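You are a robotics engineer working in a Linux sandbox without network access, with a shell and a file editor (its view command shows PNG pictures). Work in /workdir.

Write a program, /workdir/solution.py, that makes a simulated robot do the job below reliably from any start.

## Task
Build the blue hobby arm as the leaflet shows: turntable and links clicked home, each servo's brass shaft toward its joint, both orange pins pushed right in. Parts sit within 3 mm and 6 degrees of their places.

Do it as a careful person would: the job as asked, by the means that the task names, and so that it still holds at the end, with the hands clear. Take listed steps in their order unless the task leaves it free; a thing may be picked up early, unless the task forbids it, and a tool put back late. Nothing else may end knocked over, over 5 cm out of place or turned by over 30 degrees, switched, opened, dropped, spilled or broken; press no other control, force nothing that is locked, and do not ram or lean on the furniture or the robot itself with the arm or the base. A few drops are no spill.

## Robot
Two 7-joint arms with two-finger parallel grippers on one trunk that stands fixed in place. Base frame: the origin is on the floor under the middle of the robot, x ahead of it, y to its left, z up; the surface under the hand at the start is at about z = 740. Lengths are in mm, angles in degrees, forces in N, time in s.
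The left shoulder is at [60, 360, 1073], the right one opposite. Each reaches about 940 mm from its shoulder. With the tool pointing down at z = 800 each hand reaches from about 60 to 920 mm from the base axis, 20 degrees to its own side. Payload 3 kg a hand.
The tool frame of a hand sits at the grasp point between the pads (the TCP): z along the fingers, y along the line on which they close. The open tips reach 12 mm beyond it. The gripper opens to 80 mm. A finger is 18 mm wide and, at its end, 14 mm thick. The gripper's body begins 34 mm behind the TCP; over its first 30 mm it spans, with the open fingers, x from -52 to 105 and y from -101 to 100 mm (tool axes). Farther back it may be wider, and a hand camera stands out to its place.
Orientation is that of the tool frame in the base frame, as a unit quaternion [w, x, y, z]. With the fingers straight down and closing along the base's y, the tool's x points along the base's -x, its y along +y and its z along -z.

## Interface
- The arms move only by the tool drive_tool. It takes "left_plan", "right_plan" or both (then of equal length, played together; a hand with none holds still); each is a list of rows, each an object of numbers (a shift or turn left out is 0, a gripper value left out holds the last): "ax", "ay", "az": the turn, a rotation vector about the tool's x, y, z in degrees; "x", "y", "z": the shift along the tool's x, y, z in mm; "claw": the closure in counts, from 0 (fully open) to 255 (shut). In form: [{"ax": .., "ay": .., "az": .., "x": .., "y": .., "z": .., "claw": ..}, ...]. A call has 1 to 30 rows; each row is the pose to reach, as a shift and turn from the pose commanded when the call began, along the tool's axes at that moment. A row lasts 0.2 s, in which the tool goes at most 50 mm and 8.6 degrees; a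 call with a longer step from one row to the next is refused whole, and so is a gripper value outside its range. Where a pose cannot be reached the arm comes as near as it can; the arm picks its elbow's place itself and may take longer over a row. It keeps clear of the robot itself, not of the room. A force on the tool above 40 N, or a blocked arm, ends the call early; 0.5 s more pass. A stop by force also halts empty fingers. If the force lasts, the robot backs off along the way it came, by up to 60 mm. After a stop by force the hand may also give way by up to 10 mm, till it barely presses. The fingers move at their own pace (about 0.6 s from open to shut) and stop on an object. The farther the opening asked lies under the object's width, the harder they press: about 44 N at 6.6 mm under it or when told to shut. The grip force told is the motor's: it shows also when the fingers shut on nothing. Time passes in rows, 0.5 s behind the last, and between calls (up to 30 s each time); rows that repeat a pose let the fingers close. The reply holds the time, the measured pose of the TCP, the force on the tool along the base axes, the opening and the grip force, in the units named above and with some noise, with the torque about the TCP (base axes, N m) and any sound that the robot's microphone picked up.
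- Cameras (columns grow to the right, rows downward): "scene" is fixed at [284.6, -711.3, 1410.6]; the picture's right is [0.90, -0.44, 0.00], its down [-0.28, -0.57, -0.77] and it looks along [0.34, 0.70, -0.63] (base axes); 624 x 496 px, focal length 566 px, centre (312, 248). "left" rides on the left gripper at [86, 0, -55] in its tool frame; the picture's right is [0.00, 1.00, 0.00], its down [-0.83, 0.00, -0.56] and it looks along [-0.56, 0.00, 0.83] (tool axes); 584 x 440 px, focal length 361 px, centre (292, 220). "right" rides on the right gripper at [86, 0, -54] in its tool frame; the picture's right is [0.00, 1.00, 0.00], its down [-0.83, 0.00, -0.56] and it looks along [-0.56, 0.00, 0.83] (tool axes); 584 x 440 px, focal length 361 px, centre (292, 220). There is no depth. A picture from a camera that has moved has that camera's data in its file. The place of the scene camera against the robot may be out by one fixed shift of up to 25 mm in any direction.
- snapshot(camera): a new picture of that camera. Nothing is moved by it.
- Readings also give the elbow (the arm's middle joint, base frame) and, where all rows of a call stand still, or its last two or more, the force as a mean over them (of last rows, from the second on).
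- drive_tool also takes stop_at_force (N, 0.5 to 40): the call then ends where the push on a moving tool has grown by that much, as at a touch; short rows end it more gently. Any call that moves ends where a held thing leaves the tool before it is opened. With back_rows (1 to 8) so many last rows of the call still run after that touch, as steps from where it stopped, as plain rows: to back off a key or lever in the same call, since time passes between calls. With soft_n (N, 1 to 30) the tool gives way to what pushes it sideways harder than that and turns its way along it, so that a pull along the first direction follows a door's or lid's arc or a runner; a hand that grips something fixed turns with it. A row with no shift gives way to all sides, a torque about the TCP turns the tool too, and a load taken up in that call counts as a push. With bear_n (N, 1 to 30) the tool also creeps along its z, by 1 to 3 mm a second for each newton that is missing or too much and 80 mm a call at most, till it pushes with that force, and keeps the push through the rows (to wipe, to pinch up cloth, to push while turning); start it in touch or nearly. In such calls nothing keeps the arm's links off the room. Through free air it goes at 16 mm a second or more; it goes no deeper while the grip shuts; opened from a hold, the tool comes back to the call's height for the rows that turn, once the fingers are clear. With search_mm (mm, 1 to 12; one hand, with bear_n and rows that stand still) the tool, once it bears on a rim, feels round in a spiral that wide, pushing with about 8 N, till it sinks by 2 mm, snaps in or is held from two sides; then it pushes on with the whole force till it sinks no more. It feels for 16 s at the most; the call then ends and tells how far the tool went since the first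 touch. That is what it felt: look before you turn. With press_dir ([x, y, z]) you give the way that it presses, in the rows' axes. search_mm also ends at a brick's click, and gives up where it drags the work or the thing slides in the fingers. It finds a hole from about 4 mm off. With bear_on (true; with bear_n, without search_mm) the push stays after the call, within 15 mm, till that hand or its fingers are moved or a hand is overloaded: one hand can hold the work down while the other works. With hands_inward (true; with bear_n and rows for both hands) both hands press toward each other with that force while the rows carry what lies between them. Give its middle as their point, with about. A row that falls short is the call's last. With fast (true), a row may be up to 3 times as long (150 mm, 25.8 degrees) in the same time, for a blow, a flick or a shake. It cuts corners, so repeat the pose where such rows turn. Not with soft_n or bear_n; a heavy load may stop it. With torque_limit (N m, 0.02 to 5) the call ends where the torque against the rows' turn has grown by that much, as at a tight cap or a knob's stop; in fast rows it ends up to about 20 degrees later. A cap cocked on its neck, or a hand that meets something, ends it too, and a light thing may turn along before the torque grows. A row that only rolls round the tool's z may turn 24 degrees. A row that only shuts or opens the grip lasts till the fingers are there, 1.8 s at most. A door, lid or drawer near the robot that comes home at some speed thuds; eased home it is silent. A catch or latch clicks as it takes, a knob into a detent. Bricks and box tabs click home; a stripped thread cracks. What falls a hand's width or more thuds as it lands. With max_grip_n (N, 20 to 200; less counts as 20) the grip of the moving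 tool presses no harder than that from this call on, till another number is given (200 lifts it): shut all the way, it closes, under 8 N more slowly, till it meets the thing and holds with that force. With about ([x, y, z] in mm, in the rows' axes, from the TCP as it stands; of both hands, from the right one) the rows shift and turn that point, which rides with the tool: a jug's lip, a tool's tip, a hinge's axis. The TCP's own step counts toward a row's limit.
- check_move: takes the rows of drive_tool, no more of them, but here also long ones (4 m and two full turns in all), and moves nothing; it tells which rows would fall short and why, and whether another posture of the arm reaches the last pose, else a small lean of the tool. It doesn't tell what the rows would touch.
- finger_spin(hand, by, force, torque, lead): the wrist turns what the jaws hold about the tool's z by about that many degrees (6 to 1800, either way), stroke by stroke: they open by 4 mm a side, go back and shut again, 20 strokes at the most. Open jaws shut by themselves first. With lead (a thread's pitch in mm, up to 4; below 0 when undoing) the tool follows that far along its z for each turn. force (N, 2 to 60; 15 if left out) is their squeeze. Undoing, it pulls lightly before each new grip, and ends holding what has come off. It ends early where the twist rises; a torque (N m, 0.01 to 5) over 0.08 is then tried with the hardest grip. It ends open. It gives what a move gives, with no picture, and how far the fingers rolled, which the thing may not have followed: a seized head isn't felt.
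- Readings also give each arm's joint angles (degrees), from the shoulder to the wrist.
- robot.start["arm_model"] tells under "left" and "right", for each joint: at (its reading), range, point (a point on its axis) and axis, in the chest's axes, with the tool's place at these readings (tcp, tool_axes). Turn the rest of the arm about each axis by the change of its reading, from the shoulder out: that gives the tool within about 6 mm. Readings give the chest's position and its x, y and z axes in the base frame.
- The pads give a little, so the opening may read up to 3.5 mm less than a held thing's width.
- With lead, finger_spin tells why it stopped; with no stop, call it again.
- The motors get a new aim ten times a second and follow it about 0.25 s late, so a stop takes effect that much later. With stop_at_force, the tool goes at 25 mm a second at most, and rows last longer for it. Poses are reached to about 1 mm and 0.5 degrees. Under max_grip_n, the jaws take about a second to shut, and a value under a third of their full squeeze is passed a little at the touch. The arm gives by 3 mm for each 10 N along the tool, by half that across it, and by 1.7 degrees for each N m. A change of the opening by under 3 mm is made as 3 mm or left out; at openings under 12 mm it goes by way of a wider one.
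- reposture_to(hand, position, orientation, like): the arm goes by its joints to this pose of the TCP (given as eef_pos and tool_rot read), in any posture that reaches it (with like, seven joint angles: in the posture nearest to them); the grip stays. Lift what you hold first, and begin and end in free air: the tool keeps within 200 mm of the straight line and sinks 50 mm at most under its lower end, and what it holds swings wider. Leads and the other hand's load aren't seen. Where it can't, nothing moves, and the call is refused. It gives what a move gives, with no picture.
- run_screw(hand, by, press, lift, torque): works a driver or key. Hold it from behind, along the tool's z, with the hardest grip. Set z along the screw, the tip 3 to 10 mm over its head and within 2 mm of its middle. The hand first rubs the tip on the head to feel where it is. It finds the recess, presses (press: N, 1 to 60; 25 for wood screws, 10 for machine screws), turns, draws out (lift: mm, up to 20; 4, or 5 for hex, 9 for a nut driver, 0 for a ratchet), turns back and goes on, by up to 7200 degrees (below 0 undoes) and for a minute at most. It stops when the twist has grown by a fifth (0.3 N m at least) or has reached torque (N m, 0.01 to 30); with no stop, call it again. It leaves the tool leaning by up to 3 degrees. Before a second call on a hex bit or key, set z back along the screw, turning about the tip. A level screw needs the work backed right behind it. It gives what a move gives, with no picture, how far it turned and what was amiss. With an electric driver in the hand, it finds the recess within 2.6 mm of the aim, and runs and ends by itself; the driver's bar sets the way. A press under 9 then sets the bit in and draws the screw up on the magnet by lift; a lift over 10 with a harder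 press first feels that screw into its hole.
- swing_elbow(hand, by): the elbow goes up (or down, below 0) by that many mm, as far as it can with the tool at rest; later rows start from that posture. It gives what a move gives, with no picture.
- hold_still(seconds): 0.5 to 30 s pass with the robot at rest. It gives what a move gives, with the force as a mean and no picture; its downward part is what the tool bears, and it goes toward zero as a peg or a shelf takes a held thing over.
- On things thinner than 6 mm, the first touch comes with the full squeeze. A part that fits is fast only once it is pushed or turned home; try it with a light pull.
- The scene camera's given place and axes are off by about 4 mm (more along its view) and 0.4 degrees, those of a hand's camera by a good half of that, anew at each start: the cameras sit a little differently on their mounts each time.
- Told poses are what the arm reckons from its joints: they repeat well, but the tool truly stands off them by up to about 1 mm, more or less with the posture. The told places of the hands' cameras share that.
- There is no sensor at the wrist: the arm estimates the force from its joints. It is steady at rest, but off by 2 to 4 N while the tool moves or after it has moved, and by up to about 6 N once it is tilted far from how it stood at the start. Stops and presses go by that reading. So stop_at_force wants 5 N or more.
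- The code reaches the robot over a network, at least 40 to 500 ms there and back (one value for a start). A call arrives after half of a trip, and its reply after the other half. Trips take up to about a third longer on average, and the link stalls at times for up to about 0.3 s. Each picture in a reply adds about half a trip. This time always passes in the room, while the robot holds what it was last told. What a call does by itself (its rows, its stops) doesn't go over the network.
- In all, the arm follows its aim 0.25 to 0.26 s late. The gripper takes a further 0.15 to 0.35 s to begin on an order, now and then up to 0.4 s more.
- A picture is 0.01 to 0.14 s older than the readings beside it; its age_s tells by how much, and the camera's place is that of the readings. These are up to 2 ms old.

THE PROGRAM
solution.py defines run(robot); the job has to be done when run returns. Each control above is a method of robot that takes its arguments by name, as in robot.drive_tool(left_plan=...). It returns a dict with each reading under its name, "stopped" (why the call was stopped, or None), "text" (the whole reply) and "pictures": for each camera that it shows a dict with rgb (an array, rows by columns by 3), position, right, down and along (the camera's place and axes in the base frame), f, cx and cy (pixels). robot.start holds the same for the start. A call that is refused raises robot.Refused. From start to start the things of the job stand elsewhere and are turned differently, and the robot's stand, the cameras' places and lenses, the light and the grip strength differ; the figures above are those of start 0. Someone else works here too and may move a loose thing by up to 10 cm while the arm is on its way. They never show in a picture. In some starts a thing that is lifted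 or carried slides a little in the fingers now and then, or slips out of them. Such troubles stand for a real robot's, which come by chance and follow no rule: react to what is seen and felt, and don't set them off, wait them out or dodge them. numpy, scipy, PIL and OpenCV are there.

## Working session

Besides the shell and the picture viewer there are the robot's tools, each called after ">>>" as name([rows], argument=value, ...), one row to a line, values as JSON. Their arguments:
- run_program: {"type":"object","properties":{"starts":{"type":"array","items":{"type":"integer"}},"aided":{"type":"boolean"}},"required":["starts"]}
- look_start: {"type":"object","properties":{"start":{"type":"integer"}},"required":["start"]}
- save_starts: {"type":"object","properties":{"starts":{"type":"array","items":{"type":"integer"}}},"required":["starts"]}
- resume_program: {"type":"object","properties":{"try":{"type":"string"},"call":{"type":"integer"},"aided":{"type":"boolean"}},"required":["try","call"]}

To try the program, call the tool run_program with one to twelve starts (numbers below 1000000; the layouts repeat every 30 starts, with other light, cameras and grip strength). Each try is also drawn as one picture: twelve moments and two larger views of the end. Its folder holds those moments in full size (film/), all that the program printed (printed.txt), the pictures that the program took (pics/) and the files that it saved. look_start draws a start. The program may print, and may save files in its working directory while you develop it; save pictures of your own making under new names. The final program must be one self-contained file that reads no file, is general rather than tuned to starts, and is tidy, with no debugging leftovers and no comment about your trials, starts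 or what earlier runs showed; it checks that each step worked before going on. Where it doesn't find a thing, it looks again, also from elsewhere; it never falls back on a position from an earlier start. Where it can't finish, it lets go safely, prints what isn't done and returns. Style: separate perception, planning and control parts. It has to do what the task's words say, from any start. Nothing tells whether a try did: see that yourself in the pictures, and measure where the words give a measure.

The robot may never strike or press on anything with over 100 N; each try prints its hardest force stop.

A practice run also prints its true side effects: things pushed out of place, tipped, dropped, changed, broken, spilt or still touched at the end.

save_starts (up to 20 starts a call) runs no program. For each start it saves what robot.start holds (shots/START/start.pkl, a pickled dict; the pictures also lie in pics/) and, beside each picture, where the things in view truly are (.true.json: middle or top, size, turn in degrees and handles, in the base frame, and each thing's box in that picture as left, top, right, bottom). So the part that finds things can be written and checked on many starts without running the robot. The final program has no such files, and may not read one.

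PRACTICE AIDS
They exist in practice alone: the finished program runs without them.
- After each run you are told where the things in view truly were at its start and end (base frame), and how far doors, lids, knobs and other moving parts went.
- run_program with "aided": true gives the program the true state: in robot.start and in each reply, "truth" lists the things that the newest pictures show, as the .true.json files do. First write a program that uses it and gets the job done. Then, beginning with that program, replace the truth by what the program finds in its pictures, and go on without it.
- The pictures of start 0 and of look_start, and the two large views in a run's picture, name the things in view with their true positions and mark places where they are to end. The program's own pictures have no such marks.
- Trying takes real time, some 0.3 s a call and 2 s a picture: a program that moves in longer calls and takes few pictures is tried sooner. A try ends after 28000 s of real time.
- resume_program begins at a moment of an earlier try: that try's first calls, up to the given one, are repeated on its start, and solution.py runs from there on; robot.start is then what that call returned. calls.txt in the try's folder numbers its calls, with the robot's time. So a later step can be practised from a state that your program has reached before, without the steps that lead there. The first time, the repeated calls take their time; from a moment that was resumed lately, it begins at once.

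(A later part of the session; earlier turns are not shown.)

```bash
cd /workdir; sed -n 330,620p src/j_build.py
```

```text
            views = [self.view(eye) for eye in hands]
            self.scene.anchor(parent, views, [self.held.body])
            match, place = self.see_load(views, NO_WOBBLE), parent.pose @ on_parent
            goal = machine.tool(hand) @ inverse(views[0].tool) @ place @ self.grip.tool
            _, aside, angle = misplacement(step, place, match.pose)
            if aside < 2 and angle < 2:
                break
            machine.glide(hand, slid(goal, fitting.lift), 4)
        return goal

    def poke(self, hand, touches, way):
        """Brings shut jaws to just before the first of some touches that they can get to. Returns the tool's pose
        at the touch, or None."""
        if touches:
            self.machine.set_opening(hand, 0)
        return next((tool for _, tool, joints in touches
                     if self.machine.travel(self.mover(hand), slid(tool, -30 * way), joints)), None)

    @contextmanager
    def steadied(self, step, hand, tools):
        """While a hand works high on the arm, at some poses, the other holds the turntable down if it can."""
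        machine, helper, touch = self.machine, other(hand), None
        if step.levers:
            turntable = self.scene.part(TURNTABLE)
            touches = self.planner.touches(self.helper(hand, tools, turntable), turntable, HOLD_DOWN_SPOTS, -Z, 0)
            touch = self.poke(helper, touches, -Z)
        if touch is not None:
            machine.glide(helper, slid(touch, 3 * Z), 5)
            machine.lean(helper, 22)
        try:
            yield
        finally:
            if touch is not None:
                machine.glide(helper, slid(touch, 38 * Z), 5)

    def insert(self, step, fitting, goal):
        """Slides the load, which is lined up, into its seat. Where it meets a rim, it tries a little to the side."""
        machine, hand, way = self.machine, self.holder, -unit(fitting.lift)
        for before in (4, 8):
            machine.glide(hand, slid(goal, fitting.lift + before * way), 2)
        unloaded, ends = machine.force(hand), slid(goal, SEARCH @ self.scene.seat(step)[:3, :3].T)
        for is_retry, end in enumerate(ends):
            if is_retry:
                machine.nudge(hand, across((end - machine.tool(hand))[:3, 3], way) - 5 * way)
            self.check_load()
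            machine.creep(hand, end, way, step.touch, unloaded)
            if (goal - machine.tool(hand))[:3, 3] @ way < 2.6:
                return
        machine.glide(hand, slid(goal, fitting.lift), 5)
        raise Trouble(f"the {step.kind.name} does not go in")

    def fit(self, step, fitting):
        """Puts the load into its seat, and returns it as a thing of the scene."""
        machine, hand = self.machine, self.holder
        self.park(other(hand))
        with self.attempt(fitting.tool):
            self.travel(hand, slid(fitting.tool, fitting.lift), fitting.joints)
        self.check_load()
        tools = [fitting.tool, slid(fitting.tool, fitting.retreat)]
        eye, points = machine.eye(hand), self.joint_points(step, self.held)
        level_eye = points.mean(0) + across(eye - points.mean(0), unit(fitting.lift))
        watched = self.look_at(self.helper(hand, tools), points, 170, [eye, level_eye])
        self.check_load()
        goal = self.line_up(step, fitting, [hand, other(hand)][:1 + watched])
        with self.steadied(step, hand, tools):
            self.insert(step, fitting, goal)
            self.check_load()
            if step.parent is PALM:
                machine.glide(hand, self.scene.straightening(PALM) @ machine.tool(hand), 0.5)
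            return self.release(fitting)

    def reach_for(self, step, part, way, depth):
        """Brings the better placed hand to just before a part's button. Returns it with the tool's pose at the touch."""
        movers = {hand: Mover(arm, self.space(part), arm.home, 0) for hand, arm in self.machine.arms.items()}
        touches = {hand: self.planner.touches(movers[hand], part, step.button[None], way, depth) for hand in HANDS}
        costs = {hand: step.cost(hand) + touches[hand][0][0] for hand in HANDS if touches[hand]}
        for hand in sorted(costs, key=costs.get):
            self.park(other(hand))
            touch = self.poke(hand, touches[hand], way)
            if touch is not None:
                return hand, touch
        return None, None

    def press(self, step, part, force):
        """Pushes a part with the fingertips: with a force till it snaps in, or with none just as far as its seat.
        Returns whether it snapped."""
        machine, seat = self.machine, self.scene.seat(step)
        way = seat[:3, :3] @ step.way
        out = (seat - part.pose)[:3, 3] @ way
        hand, touch = self.reach_for(step, part, way, out)
        if not hand:
            return False
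        view = self.view(hand)
        self.scene.anchor(self.scene.parent(step), [view], [])
        touch = machine.tool(hand) @ inverse(view.tool) @ touch
        with self.steadied(step, hand, [touch]):
            for before in (14, 8, 3):
                machine.glide(hand, slid(touch, -before * way), 4)
            end = slid(touch, (out + (6 if force else -0.2 * step.levers)) * way)
            gone, snapped = machine.creep(hand, end, way, force or step.touch, machine.force(hand))
            machine.nudge(hand, -gone)
            machine.glide(hand, slid(touch, -30 * way), 6)
        return snapped

    def click_again(self):
        """After a catch was heard to let go, presses each one home; the turntable's is reached through its servo."""
        self.machine.popped, built = False, self.scene.built
        turntable, servo, *links = [step for step in STEPS if step.click or step.kind is LARGE_SERVO]
        for step in [servo if servo in built else turntable, *links]:
            if step in built:
                self.press(step, built[step], step.click or turntable.click)

    def measure(self, step, part):
        """How far a part that was put in stands out of its seat, with all earlier catches home."""
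        if self.machine.popped:
            self.click_again()
        earlier = []
        for _ in range(2):
            earlier = self.close_views(self.joint_points(step, part), 2, 170, earlier)
            out = self.scene.standing_out(step, part, earlier)
            if out is not None:
                return out
        raise Trouble(f"the {step.kind.name} is not in its seat")

    def finish(self, step, part, tolerance):
        """Checks a part that was put in, and presses it till it is home."""
        is_fast = not step.click
        for more in (0, 4, 4):
            if self.measure(step, part) < tolerance and is_fast:
                return
            is_fast |= self.press(step, part, step.click and step.click + more)
        if self.measure(step, part) > (1.6 if is_fast else 0.7):
            raise Trouble(f"the {step.kind.name} is not home")

    def recheck(self):
        """Checks again the parts that no catch holds. One that is not home has to be fitted anew."""
        built = self.scene.built
        for step in [step for step in built if not step.click and step.parent is not BASE]:
            try:
                self.finish(step, built[step], 1.6)
            except Trouble:
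                self.scene.unbuild(step)
                raise


class Builder(Fitter):
    """Goes through the leaflet's steps."""

    def __init__(self, robot):
        super().__init__(robot)
        self.in_the_way, self.is_done = [], False

    @property
    def steps_left(self):
        return [step for step in STEPS if not self.scene or step not in self.scene.built]

    @property
    def meeting_spot(self):
        return np.array([self.scene.base.centre[0] - 220, 0, TABLE + 150])

    def deliver(self, step):
        """Puts the load in, or else passes it to the other hand, or else lays it down."""
        space, seat, planner = self.space(), self.scene.seat(step), self.planner
        fitting = best_of(planner.fittings(space, step, seat, [self.grip], [self.holder]))
        if fitting:
            part = self.fit(step, fitting)
            self.finish(step, part, 1.1)
            return self.scene.built.update({step: part})
        holding = Access(self.machine.arms[self.holder], space, self.load, self.grip, Z, None, 0)
        holding.extra = 0
        takers = planner.fittings(space, step, seat, grips_of(step.kind), [other(self.holder)])
        handover = best_of(handovers([holding], takers, self.meeting_spot))
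        return self.hand_over(handover) if handover else self.lay_down()

    def best_pick(self, space, step, seat, picks):
        """The pick that leads to a fitting at the least cost, by itself or through a handover, or None."""
        direct = self.planner.direct(space, step, seat, picks)
        options = [(direct.cost + direct.extra, direct.chosen[0])] if direct else []
        if picks and (not direct or options[0][0] > 7):
            takers = self.planner.fittings(space, step, seat, grips_of(step.kind))
            handover = best_of(handovers(picks, takers, self.meeting_spot))
            options += [(handover.cost + handover.extra + 1, handover.giver)] if handover else []
        return min(options, key=lambda option: option[0], default=(0, None))[1]

    def make_room(self, point, wanted):
        """Sets aside a loose thing near a point, other than the one that is wanted."""
        nearness = {thing: np.linalg.norm(thing.probes - point, axis=1).min() for thing in self.scene.loose()}
        for thing in sorted(nearness, key=nearness.get):
            if thing is not wanted and nearness[thing] < 150 and self.set_aside(thing, self.inspect(thing)):
                return
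        raise Trouble(f"there is no room to work on the {wanted.kind.name}")

    def fetch(self, step):
        """Picks up the part for a step; where that cannot lead to its seat, moves it or what is in the way."""
        seat = self.scene.seat(step)
        if not self.scene.loose(step.kind):
            return self.find(step.kind, seat[:3, 3])
        thing = min(self.scene.loose(step.kind), key=lambda thing: np.linalg.norm(thing.centre - seat[:3, 3]))
        views, space = self.inspect(thing), self.space(thing)
        out, aside, _ = misplacement(step, seat, thing.pose)
        is_in = aside < 6 and out < step.depth
        lift = -(seat[:3, :3] @ step.way) * (step.depth + 15) if is_in else 60 * Z
        pick = self.best_pick(space, step, seat, self.planner.picks(space, thing, lift))
        if pick:
            self.grasp(thing, pick, views)
        elif not best_of(self.planner.fittings(space, step, seat, grips_of(step.kind))):
            self.make_room(seat[:3, 3], thing)
        elif not self.set_aside(thing, views):
            self.make_room(thing.centre, thing)

    def access_cost(self, step, seat, thing, space, later):
        """What it costs to get a part from a space to its seat in a later one."""
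        picks = self.planner.picks(space, thing)
        plan = self.planner.direct(later, step, seat, picks) or best_of(picks)
        return plan.cost + plan.extra + 5 * isinstance(plan, Access) if plan else np.inf

    def crowded(self):
        """The loose parts that lie on the base, or will be hard to get at once the arm stands beside them."""
        base, waiting = self.scene.base, self.scene.loose()
        seats, standing, found = {BASE: base.pose}, [], []
        for step in STEPS:
            seat = seats[step.kind] = seats[step.parent] @ step.seat
            distances = {thing: np.linalg.norm((thing.probes - base.centre)[:, :2], axis=1).min()
                         for thing in waiting if thing.kind is step.kind}
            thing = min(distances, key=distances.get, default=None)
            if thing and standing and distances[thing] < 190:
                space = self.space(thing, *set(self.scene.loose()) - set(waiting))
                later = space.plus(*standing)
                costs = [self.access_cost(step, seat, thing, each, later) for each in (space, later)]
                found += [thing] * bool(distances[thing] < 50 or costs[1] > costs[0] + 1)
            waiting = [each for each in waiting if each is not thing]
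            standing.append((step.kind.shape, seat))
        return found

    def advance(self, step):
        """Does the next thing that leads on to a step or, with none left, to the end."""
        self.check_load()
        if self.load:
            is_ready = step and self.load.kind is step.kind and not self.grip.is_rough and not self.machine.popped
            self.deliver(step) if is_ready else self.lay_down()
        elif self.machine.popped:
            self.click_again()
            self.recheck()
        elif self.last_seen:
            self.find(*self.last_seen.popitem())
        elif self.in_the_way:
            thing = self.in_the_way[0]
            if thing not in self.scene.things or not self.set_aside(thing, self.inspect(thing)):
                del self.in_the_way[0]
        elif step:
            self.fetch(step)
        else:
            self.recheck()
            self.is_done = not self.machine.popped

    def build(self):
        self.survey()
        self.in_the_way = self.crowded()
        self.assemble()

    def assemble(self):
        tries = Counter({STEPS[0]: -4 * len(self.in_the_way)})
        while not self.is_done:
            step = next(iter(self.steps_left), None)
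            tries[step] += 1
            if tries[step] > (24 if step else 5):
                raise Trouble(f"the {step.kind.name} could not be fitted" if step else "the last check fails")
            try:
                self.advance(step)
            except Trouble as trouble:
                print(f"Trying again: {trouble}.")

    def withdraw(self):
        """Lays down what is still held, and takes both hands clear."""
        for action in [self.lay_down] * bool(self.load) + [partial(self.park, hand) for hand in 2 * HANDS]:
            try:
                action()
            except Trouble as trouble:
                print(f"While withdrawing: {trouble}.")


def run(robot):
    builder = Builder(robot)
    try:
        builder.build()
        print("The arm is built.")
    except Trouble as trouble:
        parts = ", ".join(step.kind.name for step in builder.steps_left)
        print(f"Not done: {trouble}. Still to be fitted: {parts or 'nothing'}.")
    builder.withdraw()
```

```bash
cd /workdir; cat src/h_plan.py
```

```text
class Grip:
    """A way to hold a thing: the tool's pose in the thing's frame, the width between the pads, and a cost.
    In a rough grip the thing may turn as the jaws close."""

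    def __init__(self, tool, width, cost=0.0, is_rough=False):
        self.tool, self.width, self.cost, self.is_rough = tool, width, cost, is_rough

    def explains(self, opening):
        """Whether shut jaws that read this opening hold the thing so."""
        return max(0 if self.is_rough else self.width - 4.5, EMPTY_JAWS) < opening < self.width + 2

    def opening(self, spare):
        return round(min(max(self.width + spare, 13), 80))


@lru_cache(None)
def grips_of(kind):
    grips, symmetric = [], len(kind.symmetries) > 1
    for middle, axis, width, cost in kind.sites:
        points, needs = hand_points(round(width + 4))
        along = unit(np.cross(axis, Y) if axis[2] else -Z)
        for closing in (axis,) if symmetric else (axis, -axis):
            level = pose(np.array([np.cross(closing, along), closing, along]).T, middle)
            for short, extra in ((0, 0), (4, 0.6), (7, 2)):
                tools = np.array([level @ turn(Y, angle) @ shift(0, 0, -PAD_MIDDLE - short)
                                  for angle in range(0, 360, 15 if symmetric else 10)])
                clear = (kind.shape.gap(apply(tools, points), 10) - needs).min(1) > 0
                grips += [Grip(tool, width, cost + extra) for tool in tools[clear]]
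    return grips


def pinches(thing):
    """Rough grips, from all directions above a thing, on whatever of it comes between the pads."""
    points, normals, _ = thing.kind.skin
    leans = [np.eye(4)] + [turn(Z, heading) @ turn(Y, tilt) for tilt in (14, 28, 40) for heading in range(0, 360, 30)]
    turns = np.array([lean @ pose(DOWNWARD) @ turn(Z, roll) for lean in leans for roll in range(0, 360, 20)])
    spots, grips = spread(points, 50), []
    for axes in (inverse(thing.pose) @ turns)[:, :3, :3]:
        local, facing = points @ axes, normals @ axes[:, 1]
        centres = local[spots] - 5 * Z
        between = (np.abs(local - centres[:, None] - 1.5 * Z) < (9, 34, 8.5)).all(2)
        contacts, costs = [], 0
        for side in (-1, 1):
            out = np.where(between, side * local[:, 1], -np.inf)
            touched = (out > out.max(1, keepdims=True) - 3) & (side * facing > 0.8)
            counts = np.maximum(touched.sum(1), 1)
            contacts.append(touched @ local / counts[:, None])
            contacts[-1][:, 1] = side * out.max(1)
            costs += np.where(counts > 4, 8 / counts + 8 * (1 - touched @ (side * facing) / counts), np.inf)
        span, centres[:, 1] = contacts[1] - contacts[0], (contacts[0] + contacts[1])[:, 1] / 2
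        costs += np.linalg.norm(centres @ axes.T - thing.kind.mass_centre, axis=1) / 40
        opposed = np.isfinite(costs) & (np.hypot(span[:, 0], span[:, 2]) < 0.35 * span[:, 1] + 2)
        grips += [Grip(pose(axes, axes @ centres[i]), round(span[i, 1] + 1), costs[i], is_rough=True)
                  for i in np.flatnonzero(opposed)]
    return grips


def slid(tools, offsets):
    out = np.broadcast_to(tools, np.broadcast_shapes(tools.shape, np.shape(offsets)[:-1] + (4, 4))).copy()
    out[..., :3, 3] += offsets
    return out


def track(tool, way, length):
    """Poses along a straight way, closer together at its start."""
    return slid(tool, np.array([0, 0.1, 0.24, 0.42, 0.68, 1])[:, None] * length * way)


def crowding(room):
    """The cost of having little spare room."""
    return np.where(room < 0, np.inf, 1.2 * np.exp(-np.maximum(room, 0) / 2.5))


def follows(arm, space, joints, goals):
    """Whether an arm can go from a posture to some nearby poses without a change of posture."""
    found, reached = arm.solve(np.array(goals), joints, ease=False, margin=4)
    return reached.all() and np.abs(found - joints).max() < 0.6 and space.arm_room(arm, found).min() > 0


class Access:
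    """How a hand gets at a thing at some place: with which grip and posture, along which
    way (lift) the thing leaves the place, and along which (retreat) the empty hand does."""

    RETREAT = 55.0

    def __init__(self, arm, space, thing, grip, lift, joints, cost):
        self.arm, self.space, self.thing, self.grip, self.lift = arm, space, thing, grip, lift
        self.joints, self.cost, self.tool = joints, cost, thing.pose @ grip.tool
        self.opening, self.retreat = grip.opening(14), -self.tool[:3, 2] * self.RETREAT

    @cached_property
    def extra(self):
        """What a close check adds to the cost; it also settles the opening and the retreat."""
        loaded = track(self.tool, self.lift, 1)
        rooms = self.space.hand_room(loaded, self.grip.width, 14)
        round_load = self.space.part_room(slid(self.thing.pose, self.lift)[None], self.thing.kind)[0]
        cost = (crowding(rooms.min() + 0.5) + crowding(rooms[-1] - 5) + crowding(round_load - 2)) / 2
        with_thing, least = self.space.plus(self.thing.body), np.inf
        for spare, dearer in ((14, 0), (7, 0.5)) if np.isfinite(cost) else ():
            for way in (-self.tool[:3, 2], unit(self.lift)):
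                empty = track(self.tool, way, self.RETREAT)
                rooms = with_thing.hand_room(empty, self.grip.opening(spare), 14)
                own = dearer + crowding(rooms.min()) + crowding(rooms[-1] - 5) / 2
                if own < least - 0.05 and follows(self.arm, self.space, self.joints, [empty[-1], loaded[-1]]):
                    least, self.opening, self.retreat = own, self.grip.opening(spare), way * self.RETREAT
        return float(cost + least)


class Combination:
    """Several choices, of which each is made at its best."""

    def __init__(self, cost, *choices):
        self.choices, self.cost = choices, cost + sum(min(option.cost for option in choice) for choice in choices)
        self.own_cost, self.chosen = cost, []

    @cached_property
    def extra(self):
        for choice in self.choices:
            self.chosen.append(best_of(choice, 12))
            if not self.chosen[-1]:
                return np.inf
        return self.own_cost + sum(option.cost + option.extra for option in self.chosen) - self.cost


def best_of(options, limit=120):
    """The cheapest of some options, with no more close checks than needed; None if all fail."""
    best, least = None, np.inf
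    for option in sorted(options, key=lambda option: option.cost)[:limit]:
        if option.cost + 0.3 < least and option.cost + option.extra < least:
            best, least = option, option.cost + option.extra
    return best


def by_grip(accesses):
    groups = {}
    for access in accesses:
        groups.setdefault((access.arm, access.grip), []).append(access)
    return groups


def pairings(picks, placings):
    """The combinations of a pick and a placing by one hand with one grip."""
    picks, placings = by_grip(picks), by_grip(placings)
    return [Combination(key[1].cost, picks[key], placings[key]) for key in picks if key in placings]


def varied(accesses, count):
    """The cheapest accesses, less those whose grips are much like one of a cheaper access."""
    left, kept = sorted(accesses, key=lambda access: access.cost + access.grip.cost), []
    features = np.array([[*access.grip.tool[:3, 3] / 7, *access.grip.tool[:3, ::2].ravel() / 0.35] for access in left])
    open_ones = np.ones(len(left), bool)
    while open_ones.any() and len(kept) < count:
        kept.append(left[open_ones.argmax()])
        open_ones &= np.linalg.norm(features - features[open_ones.argmax()], axis=1) > 1
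    return kept


class Handover:
    """A part goes from the hand of one access to that of another, in the air near a spot."""

    SPARE = 12

    def __init__(self, giver, taker, spot, room):
        self.giver, self.taker, self.spot = giver, taker, spot
        self.cost = sum(access.cost + access.grip.cost for access in (giver, taker)) + 2 * crowding(room)
        self.where = self.postures = None

    def meetings(self):
        """Poses of the part at which each hand points to the other's side."""
        giving, taking = self.giver.grip.tool[:3, 2], self.taker.grip.tool[:3, 2]
        level = pose(Rotation.align_vectors([SIDE[self.taker.arm.hand] * Y], [giving - taking])[0].as_matrix())
        level = level @ shift(-(self.giver.grip.tool + self.taker.grip.tool)[:3, 3] / 2)
        return np.array([shift(self.spot + height * Z) @ turn(Z, yaw) @ turn(Y, roll) @ level
                         for height in (0, 70) for yaw in (0, -30, 30) for roll in range(0, 360, 30)])

    @cached_property
    def extra(self):
        """What a close check adds to the cost; it also settles where and in which postures the hands meet."""
        pair = self.giver, self.taker
        if not self.is_roomy(*pair) or not self.is_roomy(*pair[::-1]) or np.isinf(self.giver.extra + self.taker.extra):
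            return np.inf
        space, places = self.taker.space, self.meetings()
        for access in pair:
            tools = places @ access.grip.tool
            places = places[(tools[:, 2, 2] < 0.35) & (space.hand_room(tools, 40, 30) > 25)]
            if not len(places):
                return np.inf
        joints, costs = zip(*[Mover(a.arm, space, a.arm.home, 40).postures(places @ a.grip.tool) for a in pair])
        costs = sum(costs) + (places[:, 2, 3] - self.spot[2]) / 200
        for i in np.argsort(costs)[:min(6, np.isfinite(costs).sum())]:
            if all(self.keeps_clear(pair[a], joints[a][i], pair[1 - a], joints[1 - a][i], places[i]) for a in (0, 1)):
                self.where, self.postures = places[i], (joints[0][i], joints[1][i])
                return self.giver.extra + self.taker.extra + costs[i]
        return np.inf

    def is_roomy(self, one, another):
        """Whether one hand can come, shut its jaws and go while the other holds the part."""
        aloft = shift(2 * TABLE * Z)
        part = Space([(one.thing.kind.shape, aloft)])
        hand = Space([(hand_shape(round(another.grip.width)), aloft @ another.grip.tool)])
        way, opening = track(aloft @ one.grip.tool, -one.grip.tool[:3, 2], Access.RETREAT), one.grip.opening(self.SPARE)
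        return (part.hand_room(way, opening).min() > 0 and hand.hand_room(way, opening).min() > 1.5
                and hand.hand_room(way[:1], one.grip.width)[0] > 1.5)

    def keeps_clear(self, access, joints, another, its_joints, where):
        tool = where @ access.grip.tool
        links = Space([], balls=list(zip(another.arm.balls(its_joints)[0], Arm.BALL_RADII)))
        space = self.taker.space.beside(another.arm, its_joints, 40)
        return links.hand_room(tool[None], 40)[0] > 5 and follows(
            access.arm, space, joints, [tool, tool @ shift(-Access.RETREAT * Z)])


def handovers(givers, takers, spot):
    """The handovers from some accesses to others in which the hands seem to miss each other."""
    found = []
    for hand in HANDS:
        own = varied([access for access in givers if access.arm.hand == hand], 40)
        others = varied([access for access in takers if access.arm.hand != hand], 150)
        points = hand_points(30)[0][spread(hand_points(30)[0], 260)]
        for giver in own if others else ():
            tools = (inverse(giver.grip.tool) @ np.array([taker.grip.tool for taker in others])).astype(np.float32)
            rooms = hand_shape(30).gap(apply(tools, points), 14).min(1) - 5
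            found += [Handover(giver, taker, spot, room) for taker, room in zip(others, rooms) if room > 0]
    return found


def sight(heading, dip):
    return (turn(Z, heading) @ turn(Y, dip))[:3, 0]


def look_pose(mount, eye, heading, dip):
    """The tool's pose at which its camera is at the eye and looks so."""
    camera = shift(eye) @ turn(Z, heading) @ turn(Y, 90 + dip) @ turn(Z, 90)
    return camera @ inverse(mount)


class Planner:
    """Chooses grips, places and viewpoints for two arms. It shuns the poses of the tool that have failed."""

    def __init__(self, arms):
        self.arms, self.failed = arms, []

    def shunning(self, tools):
        failures = sum((np.linalg.norm((tools - bad)[:, :3, 3], axis=1) < 8) & (angle_between(tools, bad) < 25)
                       for bad in self.failed)
        return np.where(failures > 1, np.inf, 3.0 * failures)

    def accesses(self, space, kind, places, grips, lift, hands):
        """The accesses to a thing at any of some places that pass a first check."""
        if not grips:
            return []
        tools = (places[:, None] @ np.array([grip.tool for grip in grips])).reshape(-1, 4, 4)
        openings = np.tile([grip.opening(7) for grip in grips], len(places))
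        lowest = tools[:, 2, 3] + (tools[:, 2, :3] @ hand_shape(20).corners.T).min(1)
        left = np.flatnonzero((tools[:, 2, 2] < 0.3) & (lowest > TABLE))
        room = np.full(len(tools), -1.0)
        for opening in set(openings[left]):
            own = left[openings[left] == opening]
            room[own] = space.hand_room(tools[own], opening)
        left, found = np.flatnonzero(room > 0), []
        for arm in [self.arms[hand] for hand in hands] if len(left) else ():
            joints, costs = Mover(arm, space, arm.home, 80).postures(tools[left])
            costs += crowding(room[left]) / 2 + self.shunning(tools[left])
            found += [Access(arm, space, Thing(kind, places[place]), grips[grip], lift, posture, cost)
                      for place, grip, posture, cost in zip(*divmod(left, len(grips)), joints, costs) if cost < np.inf]
        return found

    def picks(self, space, thing, lift=60 * Z):
        return self.accesses(space, thing.kind, thing.pose @ thing.kind.symmetries, grips_of(thing.kind), lift, HANDS)

    def rough_picks(self, space, thing):
        found = self.accesses(space, thing.kind, thing.pose[None], pinches(thing), 80 * Z, HANDS)
        return [pick for pick in found
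                if Space([thing.body]).hand_room(pick.tool[None], pick.grip.opening(7))[0] > 0]

    def fittings(self, space, step, seat, grips, hands=HANDS):
        """The accesses by which a held part can be put into its seat."""
        way = seat[:3, :3] @ step.way
        places = slid(seat @ step.kind.symmetries, -step.shortfall * way)
        found = self.accesses(space, step.kind, places, grips, -way * (step.depth + 15 - step.shortfall), hands)
        for access in found:
            hand, along = access.arm.hand, access.tool[:3, 2]
            access.cost += 0.6 * (1 - along @ way) + 1.5 * max(SIDE[hand] * along[1], 0) + step.cost(hand)
        return found

    def direct(self, space, step, seat, picks):
        """The best pick and fitting with one grip, or None."""
        grips = list(dict.fromkeys(pick.grip for pick in picks))
        return best_of(pairings(picks, self.fittings(space, step, seat, grips)))

    def touches(self, mover, thing, buttons, way, depth):
        """Costs, poses and postures with which shut jaws touch one of some points of a thing (which is not in the
        mover's space) and can push it on by a depth; the best first."""
        axes = Rotation.align_vectors([way], [Z])[0].as_matrix()
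        aims = list(product(apply(thing.pose, buttons), range(0, 360, 30), range(-75, 76, 15)))
        tools = np.array([pose(axes, point) @ turn(Z, heading) @ turn(Y, tilt) @ shift(8.8 * np.sign(tilt), 0, -11.7)
                          for point, heading, tilt in aims])
        tilts = np.array([tilt for _, _, tilt in aims])
        space, with_thing = mover.space, mover.space.plus(thing.body)
        room = np.min([space.hand_room(slid(tools, (depth + 1) * way), 0)]
                      + [with_thing.hand_room(slid(tools, -back * way), 0) for back in (8, 18, 30)], 0)
        tools, costs = tools[room > 0], (crowding(room) + np.abs(tilts) / 60)[room > 0]
        if not len(tools):
            return []
        joints, strains = Mover(mover.arm, space, mover.arm.home, 0).postures(tools)
        costs += strains
        return [(costs[i], tools[i], joints[i]) for i in np.argsort(costs)[:8] if np.isfinite(costs[i])
                and follows(mover.arm, space, joints[i], slid(tools[i], np.array([[-30], [depth + 5]]) * way))]

    def lookouts(self, mover, mount, points, distance, unlike=()):
        """Poses and postures from which a hand's camera sees some points well, and not from
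        the same side as some other eyes; the best first."""
        middle = points.mean(0)
        aims = list(product(range(0, 360, 20), (22, 38, 54, 70), (1, 1.3, 1.8, 2.5)))
        ways = np.array([sight(heading, dip) for heading, dip, _ in aims])
        eyes = middle - ways * distance * np.array(aims)[:, 2:]
        tools = np.array([look_pose(mount, eye, heading, dip) for eye, (heading, dip, _) in zip(eyes, aims)])
        costs = crowding(mover.room(tools) - 10) + 1.5 * np.log(np.array(aims)[:, 2])
        for eye in unlike:
            costs += 2.5 * (ways @ unit(middle - eye)) ** 2
        left = np.flatnonzero(np.isfinite(costs))
        if not len(left):
            return []
        joints, strains = mover.postures(tools[left])
        costs[left] += strains
        for i in left[np.isfinite(strains)]:
            costs[i] += 8 * mover.space.hidden(eyes[i], points).mean()
        return [(tools[left[i]], joints[i]) for i in np.argsort(costs[left]) if np.isfinite(strains[i])]

    def layings(self, space, thing, grips, hands, base):
        """The accesses by which a thing can be laid down on a bare spot away from the base: so that it rests
        firmly, best of all as it is used, or else as it is turned now. A motor or servo that has fallen over
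        may also be let go a little askew, so that it rights itself."""
        kind, (spots, room) = thing.kind, space.clutter.bare_spots(18)
        radius = kind.shape.radius
        for shape, where in space.bodies:
            room = np.minimum(room, cKDTree(apply(where, shape.creases[0])[:, :2]).query(spots[:, :2])[0])
        from_base = np.linalg.norm((spots - base.centre)[:, :2], axis=1)
        worth = (np.minimum(room - radius, 70) - np.maximum(190 + radius / 2 - from_base, 0)
                 - 0.15 * np.linalg.norm((spots - (450, 0, 0))[:, :2], axis=1))
        worth[(room < radius + 12) | (spots[:, 0] > base.centre[0])] = -np.inf
        must_stand = kind in (MOTOR, LARGE_SERVO, SMALL_SERVO)
        askew = lifted(circle(0.31, 4), 0.95) if must_stand and thing.pose[2, 2] < 0.9 else []
        rests = [*kind.firm_rests, *kind.laid([(up, 1) for up in [thing.pose[2, :3], *askew]])]
        turned = np.array([turn(Z, yaw) @ shift(*-apply(rest, kind.shape.centre)[:2], 0.5) @ rest @ same
                           for rest in rests for yaw in range(0, 360, 30)
                           for same in kind.symmetries[:8 if kind is PIN else 2]])
        places = []
        while len(places) < 3 and np.isfinite(worth.max()):
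            places.append(slid(turned, spots[worth.argmax()]))
            worth[np.linalg.norm(spots - spots[worth.argmax()], axis=1) < 80] = -np.inf
        found = self.accesses(space, kind, np.vstack(places), grips, 60 * Z, hands) if places else []
        for laying in found:
            up = laying.thing.pose[2, :3]
            laying.cost += (0.7 + 11 * must_stand) * (up[2] < 0.9) + 4 * (not kind.rests_firmly(up))
        return found
```

```bash
cd /workdir; cat src/ff_scene.py; sed -n 150,318p src/c_kit.py
```

```text
def spreads(millimetres, degrees):
    return np.array([millimetres] * 3 + [math.radians(degrees)] * 3)


ARM_WOBBLE, NO_WOBBLE = spreads(0.8, 0.25), spreads(0.08, 0.04)


def find_base(views):
    """The base, with its screws across the robot's line of sight, or None."""
    field = Field(views, [BLUE], [], (300, -500, TABLE), np.array([1000, 400, TABLE + 30]), 2.5)
    guesses = [shift(guess[:3, 3]) @ turn(Z, -90) for guess in field.candidates(BASE, True)]
    matches = [Match(BASE, guess, views, [], reach=5, wobble=spreads(2, 0.4)) for guess in guesses]
    best = max(matches, key=lambda match: match.merit, default=None)
    return Thing(BASE, best.pose) if best and best.is_sound else None


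def misplacement(step, seat, where):
    """How far a part stands out of its seat, how far it is off to the side, and by what angle it is turned."""
    kind = step.kind
    local = inverse(seat) @ where @ kind.symmetries
    local = local[angle_between(local, np.eye(4)).argmin()]
    offset = apply(local, kind.shape.centre) - kind.shape.centre
    angle = angle_between(local, np.eye(4)) if len(kind.symmetries) == 1 else np.degrees(np.arccos(min(local[2, 2], 1)))
    return -offset @ step.way, np.linalg.norm(np.cross(offset, step.way)), angle


class Scene:
    """What is known of the table: the things on it, the part that each step has built in, and the clutter."""

    EXPECTED = (LEAFLET, LEAFLET, TURNTABLE, LINK_STAND, FINGER_STAND, UPPER_ARM, FOREARM, PALM, FINGER, FINGER,
                LARGE_SERVO, SMALL_SERVO, RING, MOTOR, PIN, PIN)

    def __init__(self, base, views):
        self.base, self.things, self.built, self.clutter = base, [base], {}, None
        self.good = 0.78 * evidence(calibrate(base, views))[0]

    def bodies(self, *without):
        return [thing.body for thing in self.things if thing not in without]

    def loose(self, kind=None):
        return [thing for thing in self.things
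                if thing not in self.built.values() and thing.kind.sites and kind in (None, thing.kind)]

    def part(self, kind):
        return next(thing for thing in [self.base, *self.built.values()] if thing.kind is kind)

    def parent(self, step):
        return self.part(step.parent)

    def seat(self, step):
        return self.parent(step).pose @ step.seat

    def unbuild(self, step):
        """Counts the part of a step as loose again, and so those that sit on it."""
        self.built = {each: part for each, part in self.built.items()
                      if each is not step and each.parent is not step.kind}

    def straightening(self, kind):
        """The move that takes back the turn which a built part has within the play of its socket."""
        seat = self.seat(next(step for step in STEPS if step.kind is kind))
        x, y = (inverse(seat) @ self.part(kind).pose)[:2, 0]
        return seat @ turn(Z, -math.degrees(math.atan2(y, x))) @ inverse(seat)

    def missing(self):
        kinds = list(self.EXPECTED)
        for thing in self.things[1:]:
            kinds.remove(thing.kind)
        return kinds

    def search(self, kind, views, area=None):
        """Adds a thing of the kind that the views show in the area, if there is one, and returns it."""
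        middle = self.base.centre[:2]
        whole = middle + (((100, -950), (420, 350)) if kind is LEAFLET else ((-400, -480), (300, 290)))
        low, high = whole if area is None else np.clip(area, *whole)
        match = locate(kind, views, self.bodies(), low, high, self.good)
        if match:
            self.things.append(Thing(kind, match.pose))
            if self.clutter:
                self.clutter.explain(self.things[-1].body)
        return match and self.things[-1]

    def map_clutter(self, views):
        middle = self.base.centre[:2]
        self.clutter = Clutter(views, self.bodies(), middle - (420, 720), middle + (320, 300))

    def review(self, thing, views):
        """Corrects the pose of a loose thing, which may also be the other way round, from close
        views. Returns the match, or None if they do not show it there."""
        kind, bodies = thing.kind, self.bodies(thing)
        twins = kind.half_turns if kind in (LARGE_SERVO, SMALL_SERVO) else []
        guesses = [thing.pose @ twin for twin in [np.eye(4), *twins]]
        best = max((Match(kind, guess, views, bodies, slack=spreads(1.2, 2), wobble=ARM_WOBBLE) for guess in guesses),
                   key=lambda match: match.merit)
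        if not best.is_sound:
            return None
        thing.pose = best.pose
        return best

    def anchor(self, parent, views, bodies):
        """Corrects the views' cameras by where they show a built part."""
        slack = spreads(*{BASE: (0.02, 0.02), PALM: (0.6, 2)}.get(parent.kind, (0.6, 0.7)))
        match = Match(parent.kind, parent.pose, views, self.bodies(parent) + bodies, slack=slack, wobble=ARM_WOBBLE)
        parent.pose = match.pose
        for view in views:
            view.correct(match.pose @ inverse(match.as_seen(view)))
        return match

    def in_jaws(self, load, views, wobble):
        """Corrects where the load sits in the hand of the first view, also if it has slid. Returns the match."""
        kind, tool = load.kind, views[0].tool
        axes, lever = tool[:3, :3], apply(tool, load.centre) - tool[:3, 3]
        rates = np.block([[axes, np.cross(axes.T, lever).T], [np.zeros((3, 3)), axes]])
        slack = rates @ np.diag([2, 0.5, 2, *np.radians([1, 4, 1])]) ** 2 @ rates.T
        slides = [np.eye(4)] + [shift(x, 0, z) @ turn(Y, angle) for angle in (0, -10, 10, -22, 22)
                                for x, z in [(0, 0), *circle(6, 6)]][1:]
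        best = None
        for slide in slides:
            match = Match(kind, tool @ slide @ load.pose, views, self.bodies(), slack=slack, wobble=wobble)
            best = match if best is None or match.merit > best.merit else best
            if best.support > self.good or not best.lines:
                break
        if best.is_sound:
            load.pose = inverse(tool) @ best.as_seen(views[0])
        return best

    def standing_out(self, step, part, views):
        """Corrects the pose of a part that was put in. Returns how far it stands out of its seat, or None if the
        views do not show it in it."""
        self.anchor(self.parent(step), views, [])
        seat = self.seat(step)
        home, way = pose(part.pose[:3, :3], seat[:3, 3]), seat[:3, :3] @ step.way
        guesses = [part.pose] + [shift(-out * way) @ home for out in (0, 3, 6, 9)]
        match = max((Match(part.kind, guess, views, self.bodies(part), slack=spreads(2, 3), wobble=NO_WOBBLE)
                     for guess in guesses), key=lambda match: match.merit)
        if not match.is_sound:
            return None
        part.pose = match.pose
        out, aside, angle = misplacement(step, seat, part.pose)
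        return out if aside < 2.5 and angle < (5 if out < 1 else 9) else None
    return tenon() + beam + placed(shift(28, 0, 0), head)


def forearm_solids():
    beam = placed(shift(5, 0, 31.05) @ turn(Y, 90), slotted(65.1, (12.9, 57), 15.75))
    wrist = (box(18.35, 16.55, (21.2, 25), BLUE) + walls(18.35, 16.55, 12.9, 10.9, (25, 39), BLUE)
             + box((9.17, 25.45), 16.55, (21.2, 32.95), BLUE))
    return tenon() + beam + placed(shift(79.27, 0, 0), wrist)


def finger_socket(floor, colour):
    return (walls(15.4, 15.4, 9.93, 9.93, (floor, floor + 10), colour)
            + box((7.7, 16.9), 13.7, (floor, floor + 10), colour))


def palm_solids():
    solids = (box(12, 10, (1.5, 14.4), BLUE) + box((-7.9, 10.7), 17.9, (14.4, 18.9), BLUE)
              + box((10.7, 26.45), 23.5, (11.8, 18.9), BLUE) + box((10.65, 35.45), 59.75, (8.1, 11.8), BLUE)
              + box((-6.85, 15.8), 11.3, (18.9, 36.3), NAVY) + box((-4, 13), 9.3, (35.5, 36.35), WHITE))
    for y in (-22, 22):
        solids += placed(shift(18.55, y, 0), finger_socket(11.8, BLUE))
    return solids


def finger_solids():
    return (box(9, 9, (1.5, 10.1), BLUE) + box((-6.7, 16.75), 12.6, (10.1, 25.3), BLUE)
            + box((16.75, 47.7), 3.7, (10.1, 25.3), BLUE))


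def servo_solids(size, label, shaft, colour):
    """A servo with its label on top and its brass shaft toward -y."""
    (width, length, height), (level, radius, out) = size, shaft
    boss = rod(2 * radius, length / 2, length / 2 + 1.2, colour, sides=8)
    return (box(width, length, (0, height), colour) + box(*label, (height - 1, height + 0.05), WHITE)
            + placed(shift(0, 0, level) @ UPRIGHT, boss + rod(radius, length / 2 + 1.2, out, BRASS, sides=8)))


def pin_solids():
    return (prism(circle(7.97 / math.cos(math.pi / 8), 8, 0.5), -16, 0, ORANGE)
            + rod(3.95, 0, 23.2, ORANGE, sides=8) + rod(3.95, 23.2, 25, ORANGE, tip_radius=2.5, sides=8))


def link_stand_solids():
    solids = box(320, 56, (0, 5), GREY) + box((42, 56), 14, (5, 26), GREY) + box((134, 147), 17, (5, 13), GREY)
    for x, top in ((-132.5, 23), (-30, 21)):
        solids += placed(shift(x, 0, 0), walls(27, 21, 21, 15, (5, top), GREY))
    return solids + placed(shift(122, 0, 0), walls(18.6, 16.8, 13, 11, (5, 15), GREY))


def finger_stand_solids():
    return box(62, 84, (0, 5), GREY) + [solid for y in (-24, 24)
                                        for solid in placed(shift(-15, y, 0), finger_socket(5, GREY))]


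def leaflet_solids():
    """A sheet that leans back, toward +y, over its foot plate."""
    wedge = plate([(0, 0), (193, 0), (135, 265)], (-210, 210), WHITE)[0]
    (foot, back, top), (far_foot, far_back, far_top) = wedge.bottom, wedge.top
    wedge.lines = [np.array([back, foot, top, far_top, far_foot, far_back]), np.array([foot, far_foot])]
    return placed(turn(Z, 90), [wedge])


LEAFLET = Kind("leaflet", leaflet_solids(), upright=True)
BASE = Kind("base", base_solids(), turns=2, upright=True)
LINK_STAND = Kind("link stand", link_stand_solids(), upright=True)
FINGER_STAND = Kind("finger stand", finger_stand_solids(), upright=True)
MOTOR = Kind("base motor",
             rod(13.95, 0.5, 18.4, METAL) + rod(4.3, 18.4, 20.4, METAL, sides=8) + rod(2.45, 20.4, 29.6, BRASS, sides=8),
             [((0, 0, 18), Y, 28, 0), ((0, 0, 13), Y, 28, 1)], turns=24)
RING = Kind("ring bearing",
            tube(22, 24, 0, 9.9, METAL) + tube(24, 26.9, 0, 9.9, BLACK) + tube(26.9, 28.85, 0, 9.9, METAL),
            [((0, 0, 11), Y, 58, 0)], turns=24, reversible=True)
TURNTABLE = Kind("turntable", turntable_solids(),
                 [((0, -15.8, 36), Y, 26, 0), ((0, -15.8, 42), Y, 26, 0.3), ((0, -15.8, 20), X, 32, 1)]
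                 + [((x, y, 3), Z, 6, 2) for x in (-30, 30) for y in (-17, 17)] + [((0, 20, 10), X, 27, 2)])
LARGE_SERVO = Kind("large servo", servo_solids((19.5, 33.5, 39.7), (14.1, (-10, 13.9)), (29.8, 2.8, 19), BLACK),
                   [((0, 2, 29), X, 20, 0), ((0, 0, 20), X, 20, 0.5), ((0, 0, 14), Y, 34, 2), ((0, 0, 20), Z, 40, 2)])
SMALL_SERVO = Kind("small servo", servo_solids((11.65, 22.75, 23.4), (8.5, (-6.1, 10.1)), (17.5, 1.75, 13.9), NAVY),
                   [((0, 1, 20.5), X, 12, 0), ((0, 0, 12), X, 12, 1), ((0, 0, 11.7), Z, 24, 2)]
                   + [((x, -1, z), Y, 26, 3) for x, z in ((0, 14), (-3.5, 11), (3.5, 11))])
ACROSS_BEAM = turn(Y, 27.85)[:3, 0]
UPPER_ARM = Kind("upper arm", upper_arm_solids(),
                 [((x, 0, z), Y, 14, 0) for x, z in ((10, 53), (13.5, 60), (17, 66))]
                 + [((x, 0, z), ACROSS_BEAM, 17, 0.5) for x, z in ((10, 53), (15, 62))]
                 + [((28, 0, z), Y, 26, 0.5) for z in (85, 120)] + [((28, 0, z), X, 32, 1) for z in (90, 112)]
                 + [((0, 0, z), axis, width, 1) for z in (10, 24) for axis, width in ((Y, 14), (X, 20))]
                 + [((28, 34, 101), X, 19, 2), ((28, 34, 101), Z, 12, 2), ((28, 15, 101), Y, 56, 2)])
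FOREARM = Kind("forearm", forearm_solids(),
               [((x, 0, 32), Y, 14, x / 40) for x in (16, 27, 40, 55)] + [((x, 0, 29), Y, 17, 2.5) for x in (79, 96)]
               + [((x, 0, 31), Z, 16, x / 40) for x in (23, 35, 47, 58)]
               + [((79, 0, 30.1), Z, 18, 2.5), ((99, 0, 27), Z, 12, 3), ((0, 0, 10), X, 20, 1), ((0, 0, 14), Y, 14, 1)])
PALM = Kind("gripper palm", palm_solids(),
            [((2, 0, 33), Y, 11.6, 0), ((4.5, 0, 32), X, 23, 0.5), ((22, 0, 17), Y, 60, 1.5)]
            + [((23, y, 17), X, 25, 2.5) for y in (-24, 24)] + [((22, y, 15), Z, 14, 2.5) for y in (-24, 24)])
FINGER = Kind("gripper finger", finger_solids(),
              [((10, 0, 21), Y, 13, 0), ((0, 0, 19), Y, 13, 0.3), ((38, 0, 18), Y, 4, 3), ((20.5, 0, 19), X, 55, 3),
               ((30, 0, 17.7), Z, 15.5, 2), ((41, 0, 17.7), Z, 15.5, 2.5), ((15, 0, 17.7), Z, 15.5, 2)])
PIN = Kind("joint pin", pin_solids(), [((0, 0, -10), Y, 16, 0), ((-4, 0, -10), Y, 16, 0.2)], turns=8)


class Step:
    """A step of the leaflet: a part goes along its way into a seat on an earlier part, which it passes closely for
    the depth. The jaws take it to within the shortfall; the fingertips push on the button. If it has a catch,
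    the click is the force that is enough for that; else the part is only eased in, with the touch."""

    def __init__(self, kind, parent, seat, depth, button, click=0, way=-Z, shortfall=0.0):
        self.kind, self.parent, self.seat, self.depth, self.click = kind, parent, seat, depth, click
        self.button, self.way, self.shortfall = np.array(button, float), way, shortfall
        self.levers = parent in (UPPER_ARM, FOREARM, PALM)
        self.touch = 3.0 if parent in (FOREARM, PALM) else 4.0 if self.levers else 5.5

    def cost(self, hand):
        """Work high on the arm levers at the turntable's catch; the left hand is best placed to hold it down."""
        return 2.0 * (self.levers and hand == "left")


ALONG_Y = turn(X, -90)
HOLD_DOWN_SPOTS = np.array([(-29, 0, 5.8), (-27, -16, 5.8), (-25, 18, 5.8)])
STEPS = [Step(MOTOR, BASE, shift(0, 0, 5), 8, (0, 0, 29.6)),
         Step(RING, BASE, shift(0, 0, 20), 4, (0, 25, 10)),
         Step(TURNTABLE, BASE, shift(0, 0, 30), 5, (0, -10, 52), click=31),
         Step(LARGE_SERVO, TURNTABLE, shift(0, 17.9, 6), 18, (0, 3, 40)),
         Step(UPPER_ARM, TURNTABLE, shift(0, -15.82, 6), 46, (28, 0, 134), click=29, shortfall=1),
         Step(PIN, TURNTABLE, shift(0, -28.8, 36) @ ALONG_Y, 25, (0, 0, -16), way=Z, shortfall=6),
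         Step(FOREARM, UPPER_ARM, shift(28, 0, 88), 46, (27, 0, 38.9), click=23, shortfall=2),
         Step(PIN, UPPER_ARM, shift(28, -13, 118) @ ALONG_Y, 25, (0, 0, -16), way=Z, shortfall=6),
         Step(SMALL_SERVO, UPPER_ARM, shift(28, 28, 99.3), 20, (0, 3, 23.4), shortfall=0.5),
         Step(PALM, FOREARM, shift(79.27, 0, 25), 14, (2, 0, 36.3), shortfall=0.5),
         Step(FINGER, PALM, shift(18.55, 22, 12), 10, (0, 0, 25.3), shortfall=0.8),
         Step(FINGER, PALM, shift(18.55, -22, 12), 10, (0, 0, 25.3), shortfall=0.8)]

PAD_MIDDLE, EMPTY_JAWS = 2.6, 0.8


def jaw_solids(opening):
    knee = np.array([(8, -6), (10, -34), (26, -34), (26, -22), (14.5, -4)]) + (opening / 2, 0)
    jaw = (box(17.6, (opening / 2, opening / 2 + 14), (-6.5, 11.7), OTHER)
           + placed(turn(Z, 90), plate(knee, (-10.5, 10.5), OTHER)))
    return jaw + placed(turn(Z, 180), jaw)


def body_solids():
    """The gripper's body with its box, its camera and the wrist behind it."""
    return (plate([(-32, -95), (32, -95), (21, -34), (-21, -34)], (-102, 102), OTHER)
            + box(70, 204, (-155, -95), OTHER) + rod(48, -262, -100, OTHER, sides=8)
            + box((-52, -20), 36, (-82, -44), OTHER) + box((20, 80), 14, (-98, -70), OTHER)
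            + plate([(74, -65), (86, -85), (114, -69), (101, -46)], (-15, 15), OTHER))


@lru_cache(None)
def jaw_shape(opening):
    return Shape(jaw_solids(opening))


@lru_cache(None)
def hand_shape(opening):
    return Shape(jaw_solids(opening) + body_solids())


@lru_cache(None)
def hand_points(opening):
    """Points on a hand, and the room that each of them needs."""
    jaws, body = jaw_shape(opening), Shape(body_solids())
    tips = np.vstack([jaws.corners, jaws.skin(4.5)[0]])
    front, back = np.vstack([body.corners, body.creases[0][::5], body.skin(9)[0]]), body.skin(22)[0]
    front, back = front[front[:, 2] > -62], np.vstack([body.corners, body.creases[0][::12], back])
    back = back[back[:, 2] <= -62]
    room = np.concatenate([np.full(len(part), need) for part, need in ((tips, 1.2), (front, 4), (back, 8))])
    return np.vstack([tips, front, back]).astype(np.float32), room
```

```bash
cd /workdir; cat dev/lg2.sh dev/w.sh; grep -n "pop" runs/039_start19/log.txt | head; grep -n "FIT forearm" runs/039_start19/log.txt
```

```text
#!/bin/bash
# very compact log of a run folder
d=$(ls -d /workdir/runs/$1* | tail -1); echo $d
python3 - "$d/log.txt" <<'PY'
import sys,re
out=[];last=''
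for l in open(sys.argv[1]):
    m=re.match(r'\[(\d+) \d+s\]\s*(.*)',l.strip())
    if not m: out.append(l.strip()); continue
    n,t=m.groups(); t=re.sub(r'\s+',' ',t)
    if t.startswith(('GRASP','HANDOVER','FIT')):
        k=re.match(r'(\w+) (.*?) ?(left|right) grip (\[.*?\]) (w\S+)( ROUGH)? tilt (\d+)',t); out.append(('\n' if k[1]=='GRASP' else '')+f'{n} {k[1][:4]} {k[2]} {k[3][0]}{k[7]}{k[6] or ""}')
    elif t.startswith(('PRINT','REFUSED','LAY','CLICK','NOT SEEN','crowded','base','PRESS')): out.append(f'{n} '+t[:110].replace('PRINT Trying again:','!!') if not t.startswith('PRESS') else 'press')
    elif t.startswith('misplacement'): v=[float(x) for x in t[t.index('[')+1:-1].split()]; out.append('(%.1f %.1f %.1f)'%tuple(v))
    elif t.startswith(('review','in_jaws','anchor')):
        s=re.search(r'sup (\S+)',t)
        if not s or float(s[1])<0.6: out.append(f'{n} '+t[:70])
    elif 'heard' in t or 'stopped' in t:
        f=re.search(r'F (\[.*?\])',t)[1]; out.append(f'{n} '+('STOP' if 'stopped' in t else '')+(t[t.index('heard'):][7:30] if 'heard' in t else '')+f.replace(', ',' '))
    elif t.startswith('straighten'): out.append(t)
    elif t.startswith('CREEP'): out.append('c'+t[6:].replace(', ',' '))
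    elif t.startswith('poke') and 'None' in t: out.append('nopoke')
    elif t.startswith('search') and (int(n)>70 or 'None' in t): out.append(f'{n} '+t[:90].replace('array',''))
print(' | '.join(out).replace('| \n','\n'))
PY
#!/bin/bash
# w.sh RUN from to : compact window of a log
d=$(ls -d /workdir/runs/$1* | tail -1)
awk -F'[][ ]' -v a=$2 -v b=$3 '$2>=a && $2<=b' $d/log.txt | grep -v CHECK | tr -s ' ' | sed -e 's/ [0-9]*s\]/]/' -e "s/{'stop_at_force': \([0-9]*\)}/s\1/" -e 's/misplacement out.aside.angle/mis/' -e 's/-0\.0\b/0/g; s/\.0\b//g; s/, / /g; s/drive //; s/ {} / /; s/ F \[/ [/; s/ *$//' -e 's/; the commanded.*//' | cut -c1-150 | paste -sd'|' | fold -w 6000
474:[614 1071s]     drive l {} [606.8, 50.2, 937.5] F [0.5, -0.3, -0.2] w 13.4 heard: pop
455:[593 1039s] FIT forearm left grip [39.  0. 34.] w14 tilt 30 open 28 cost 2.5+0.3 at [604.2  48.3 900.1]
```

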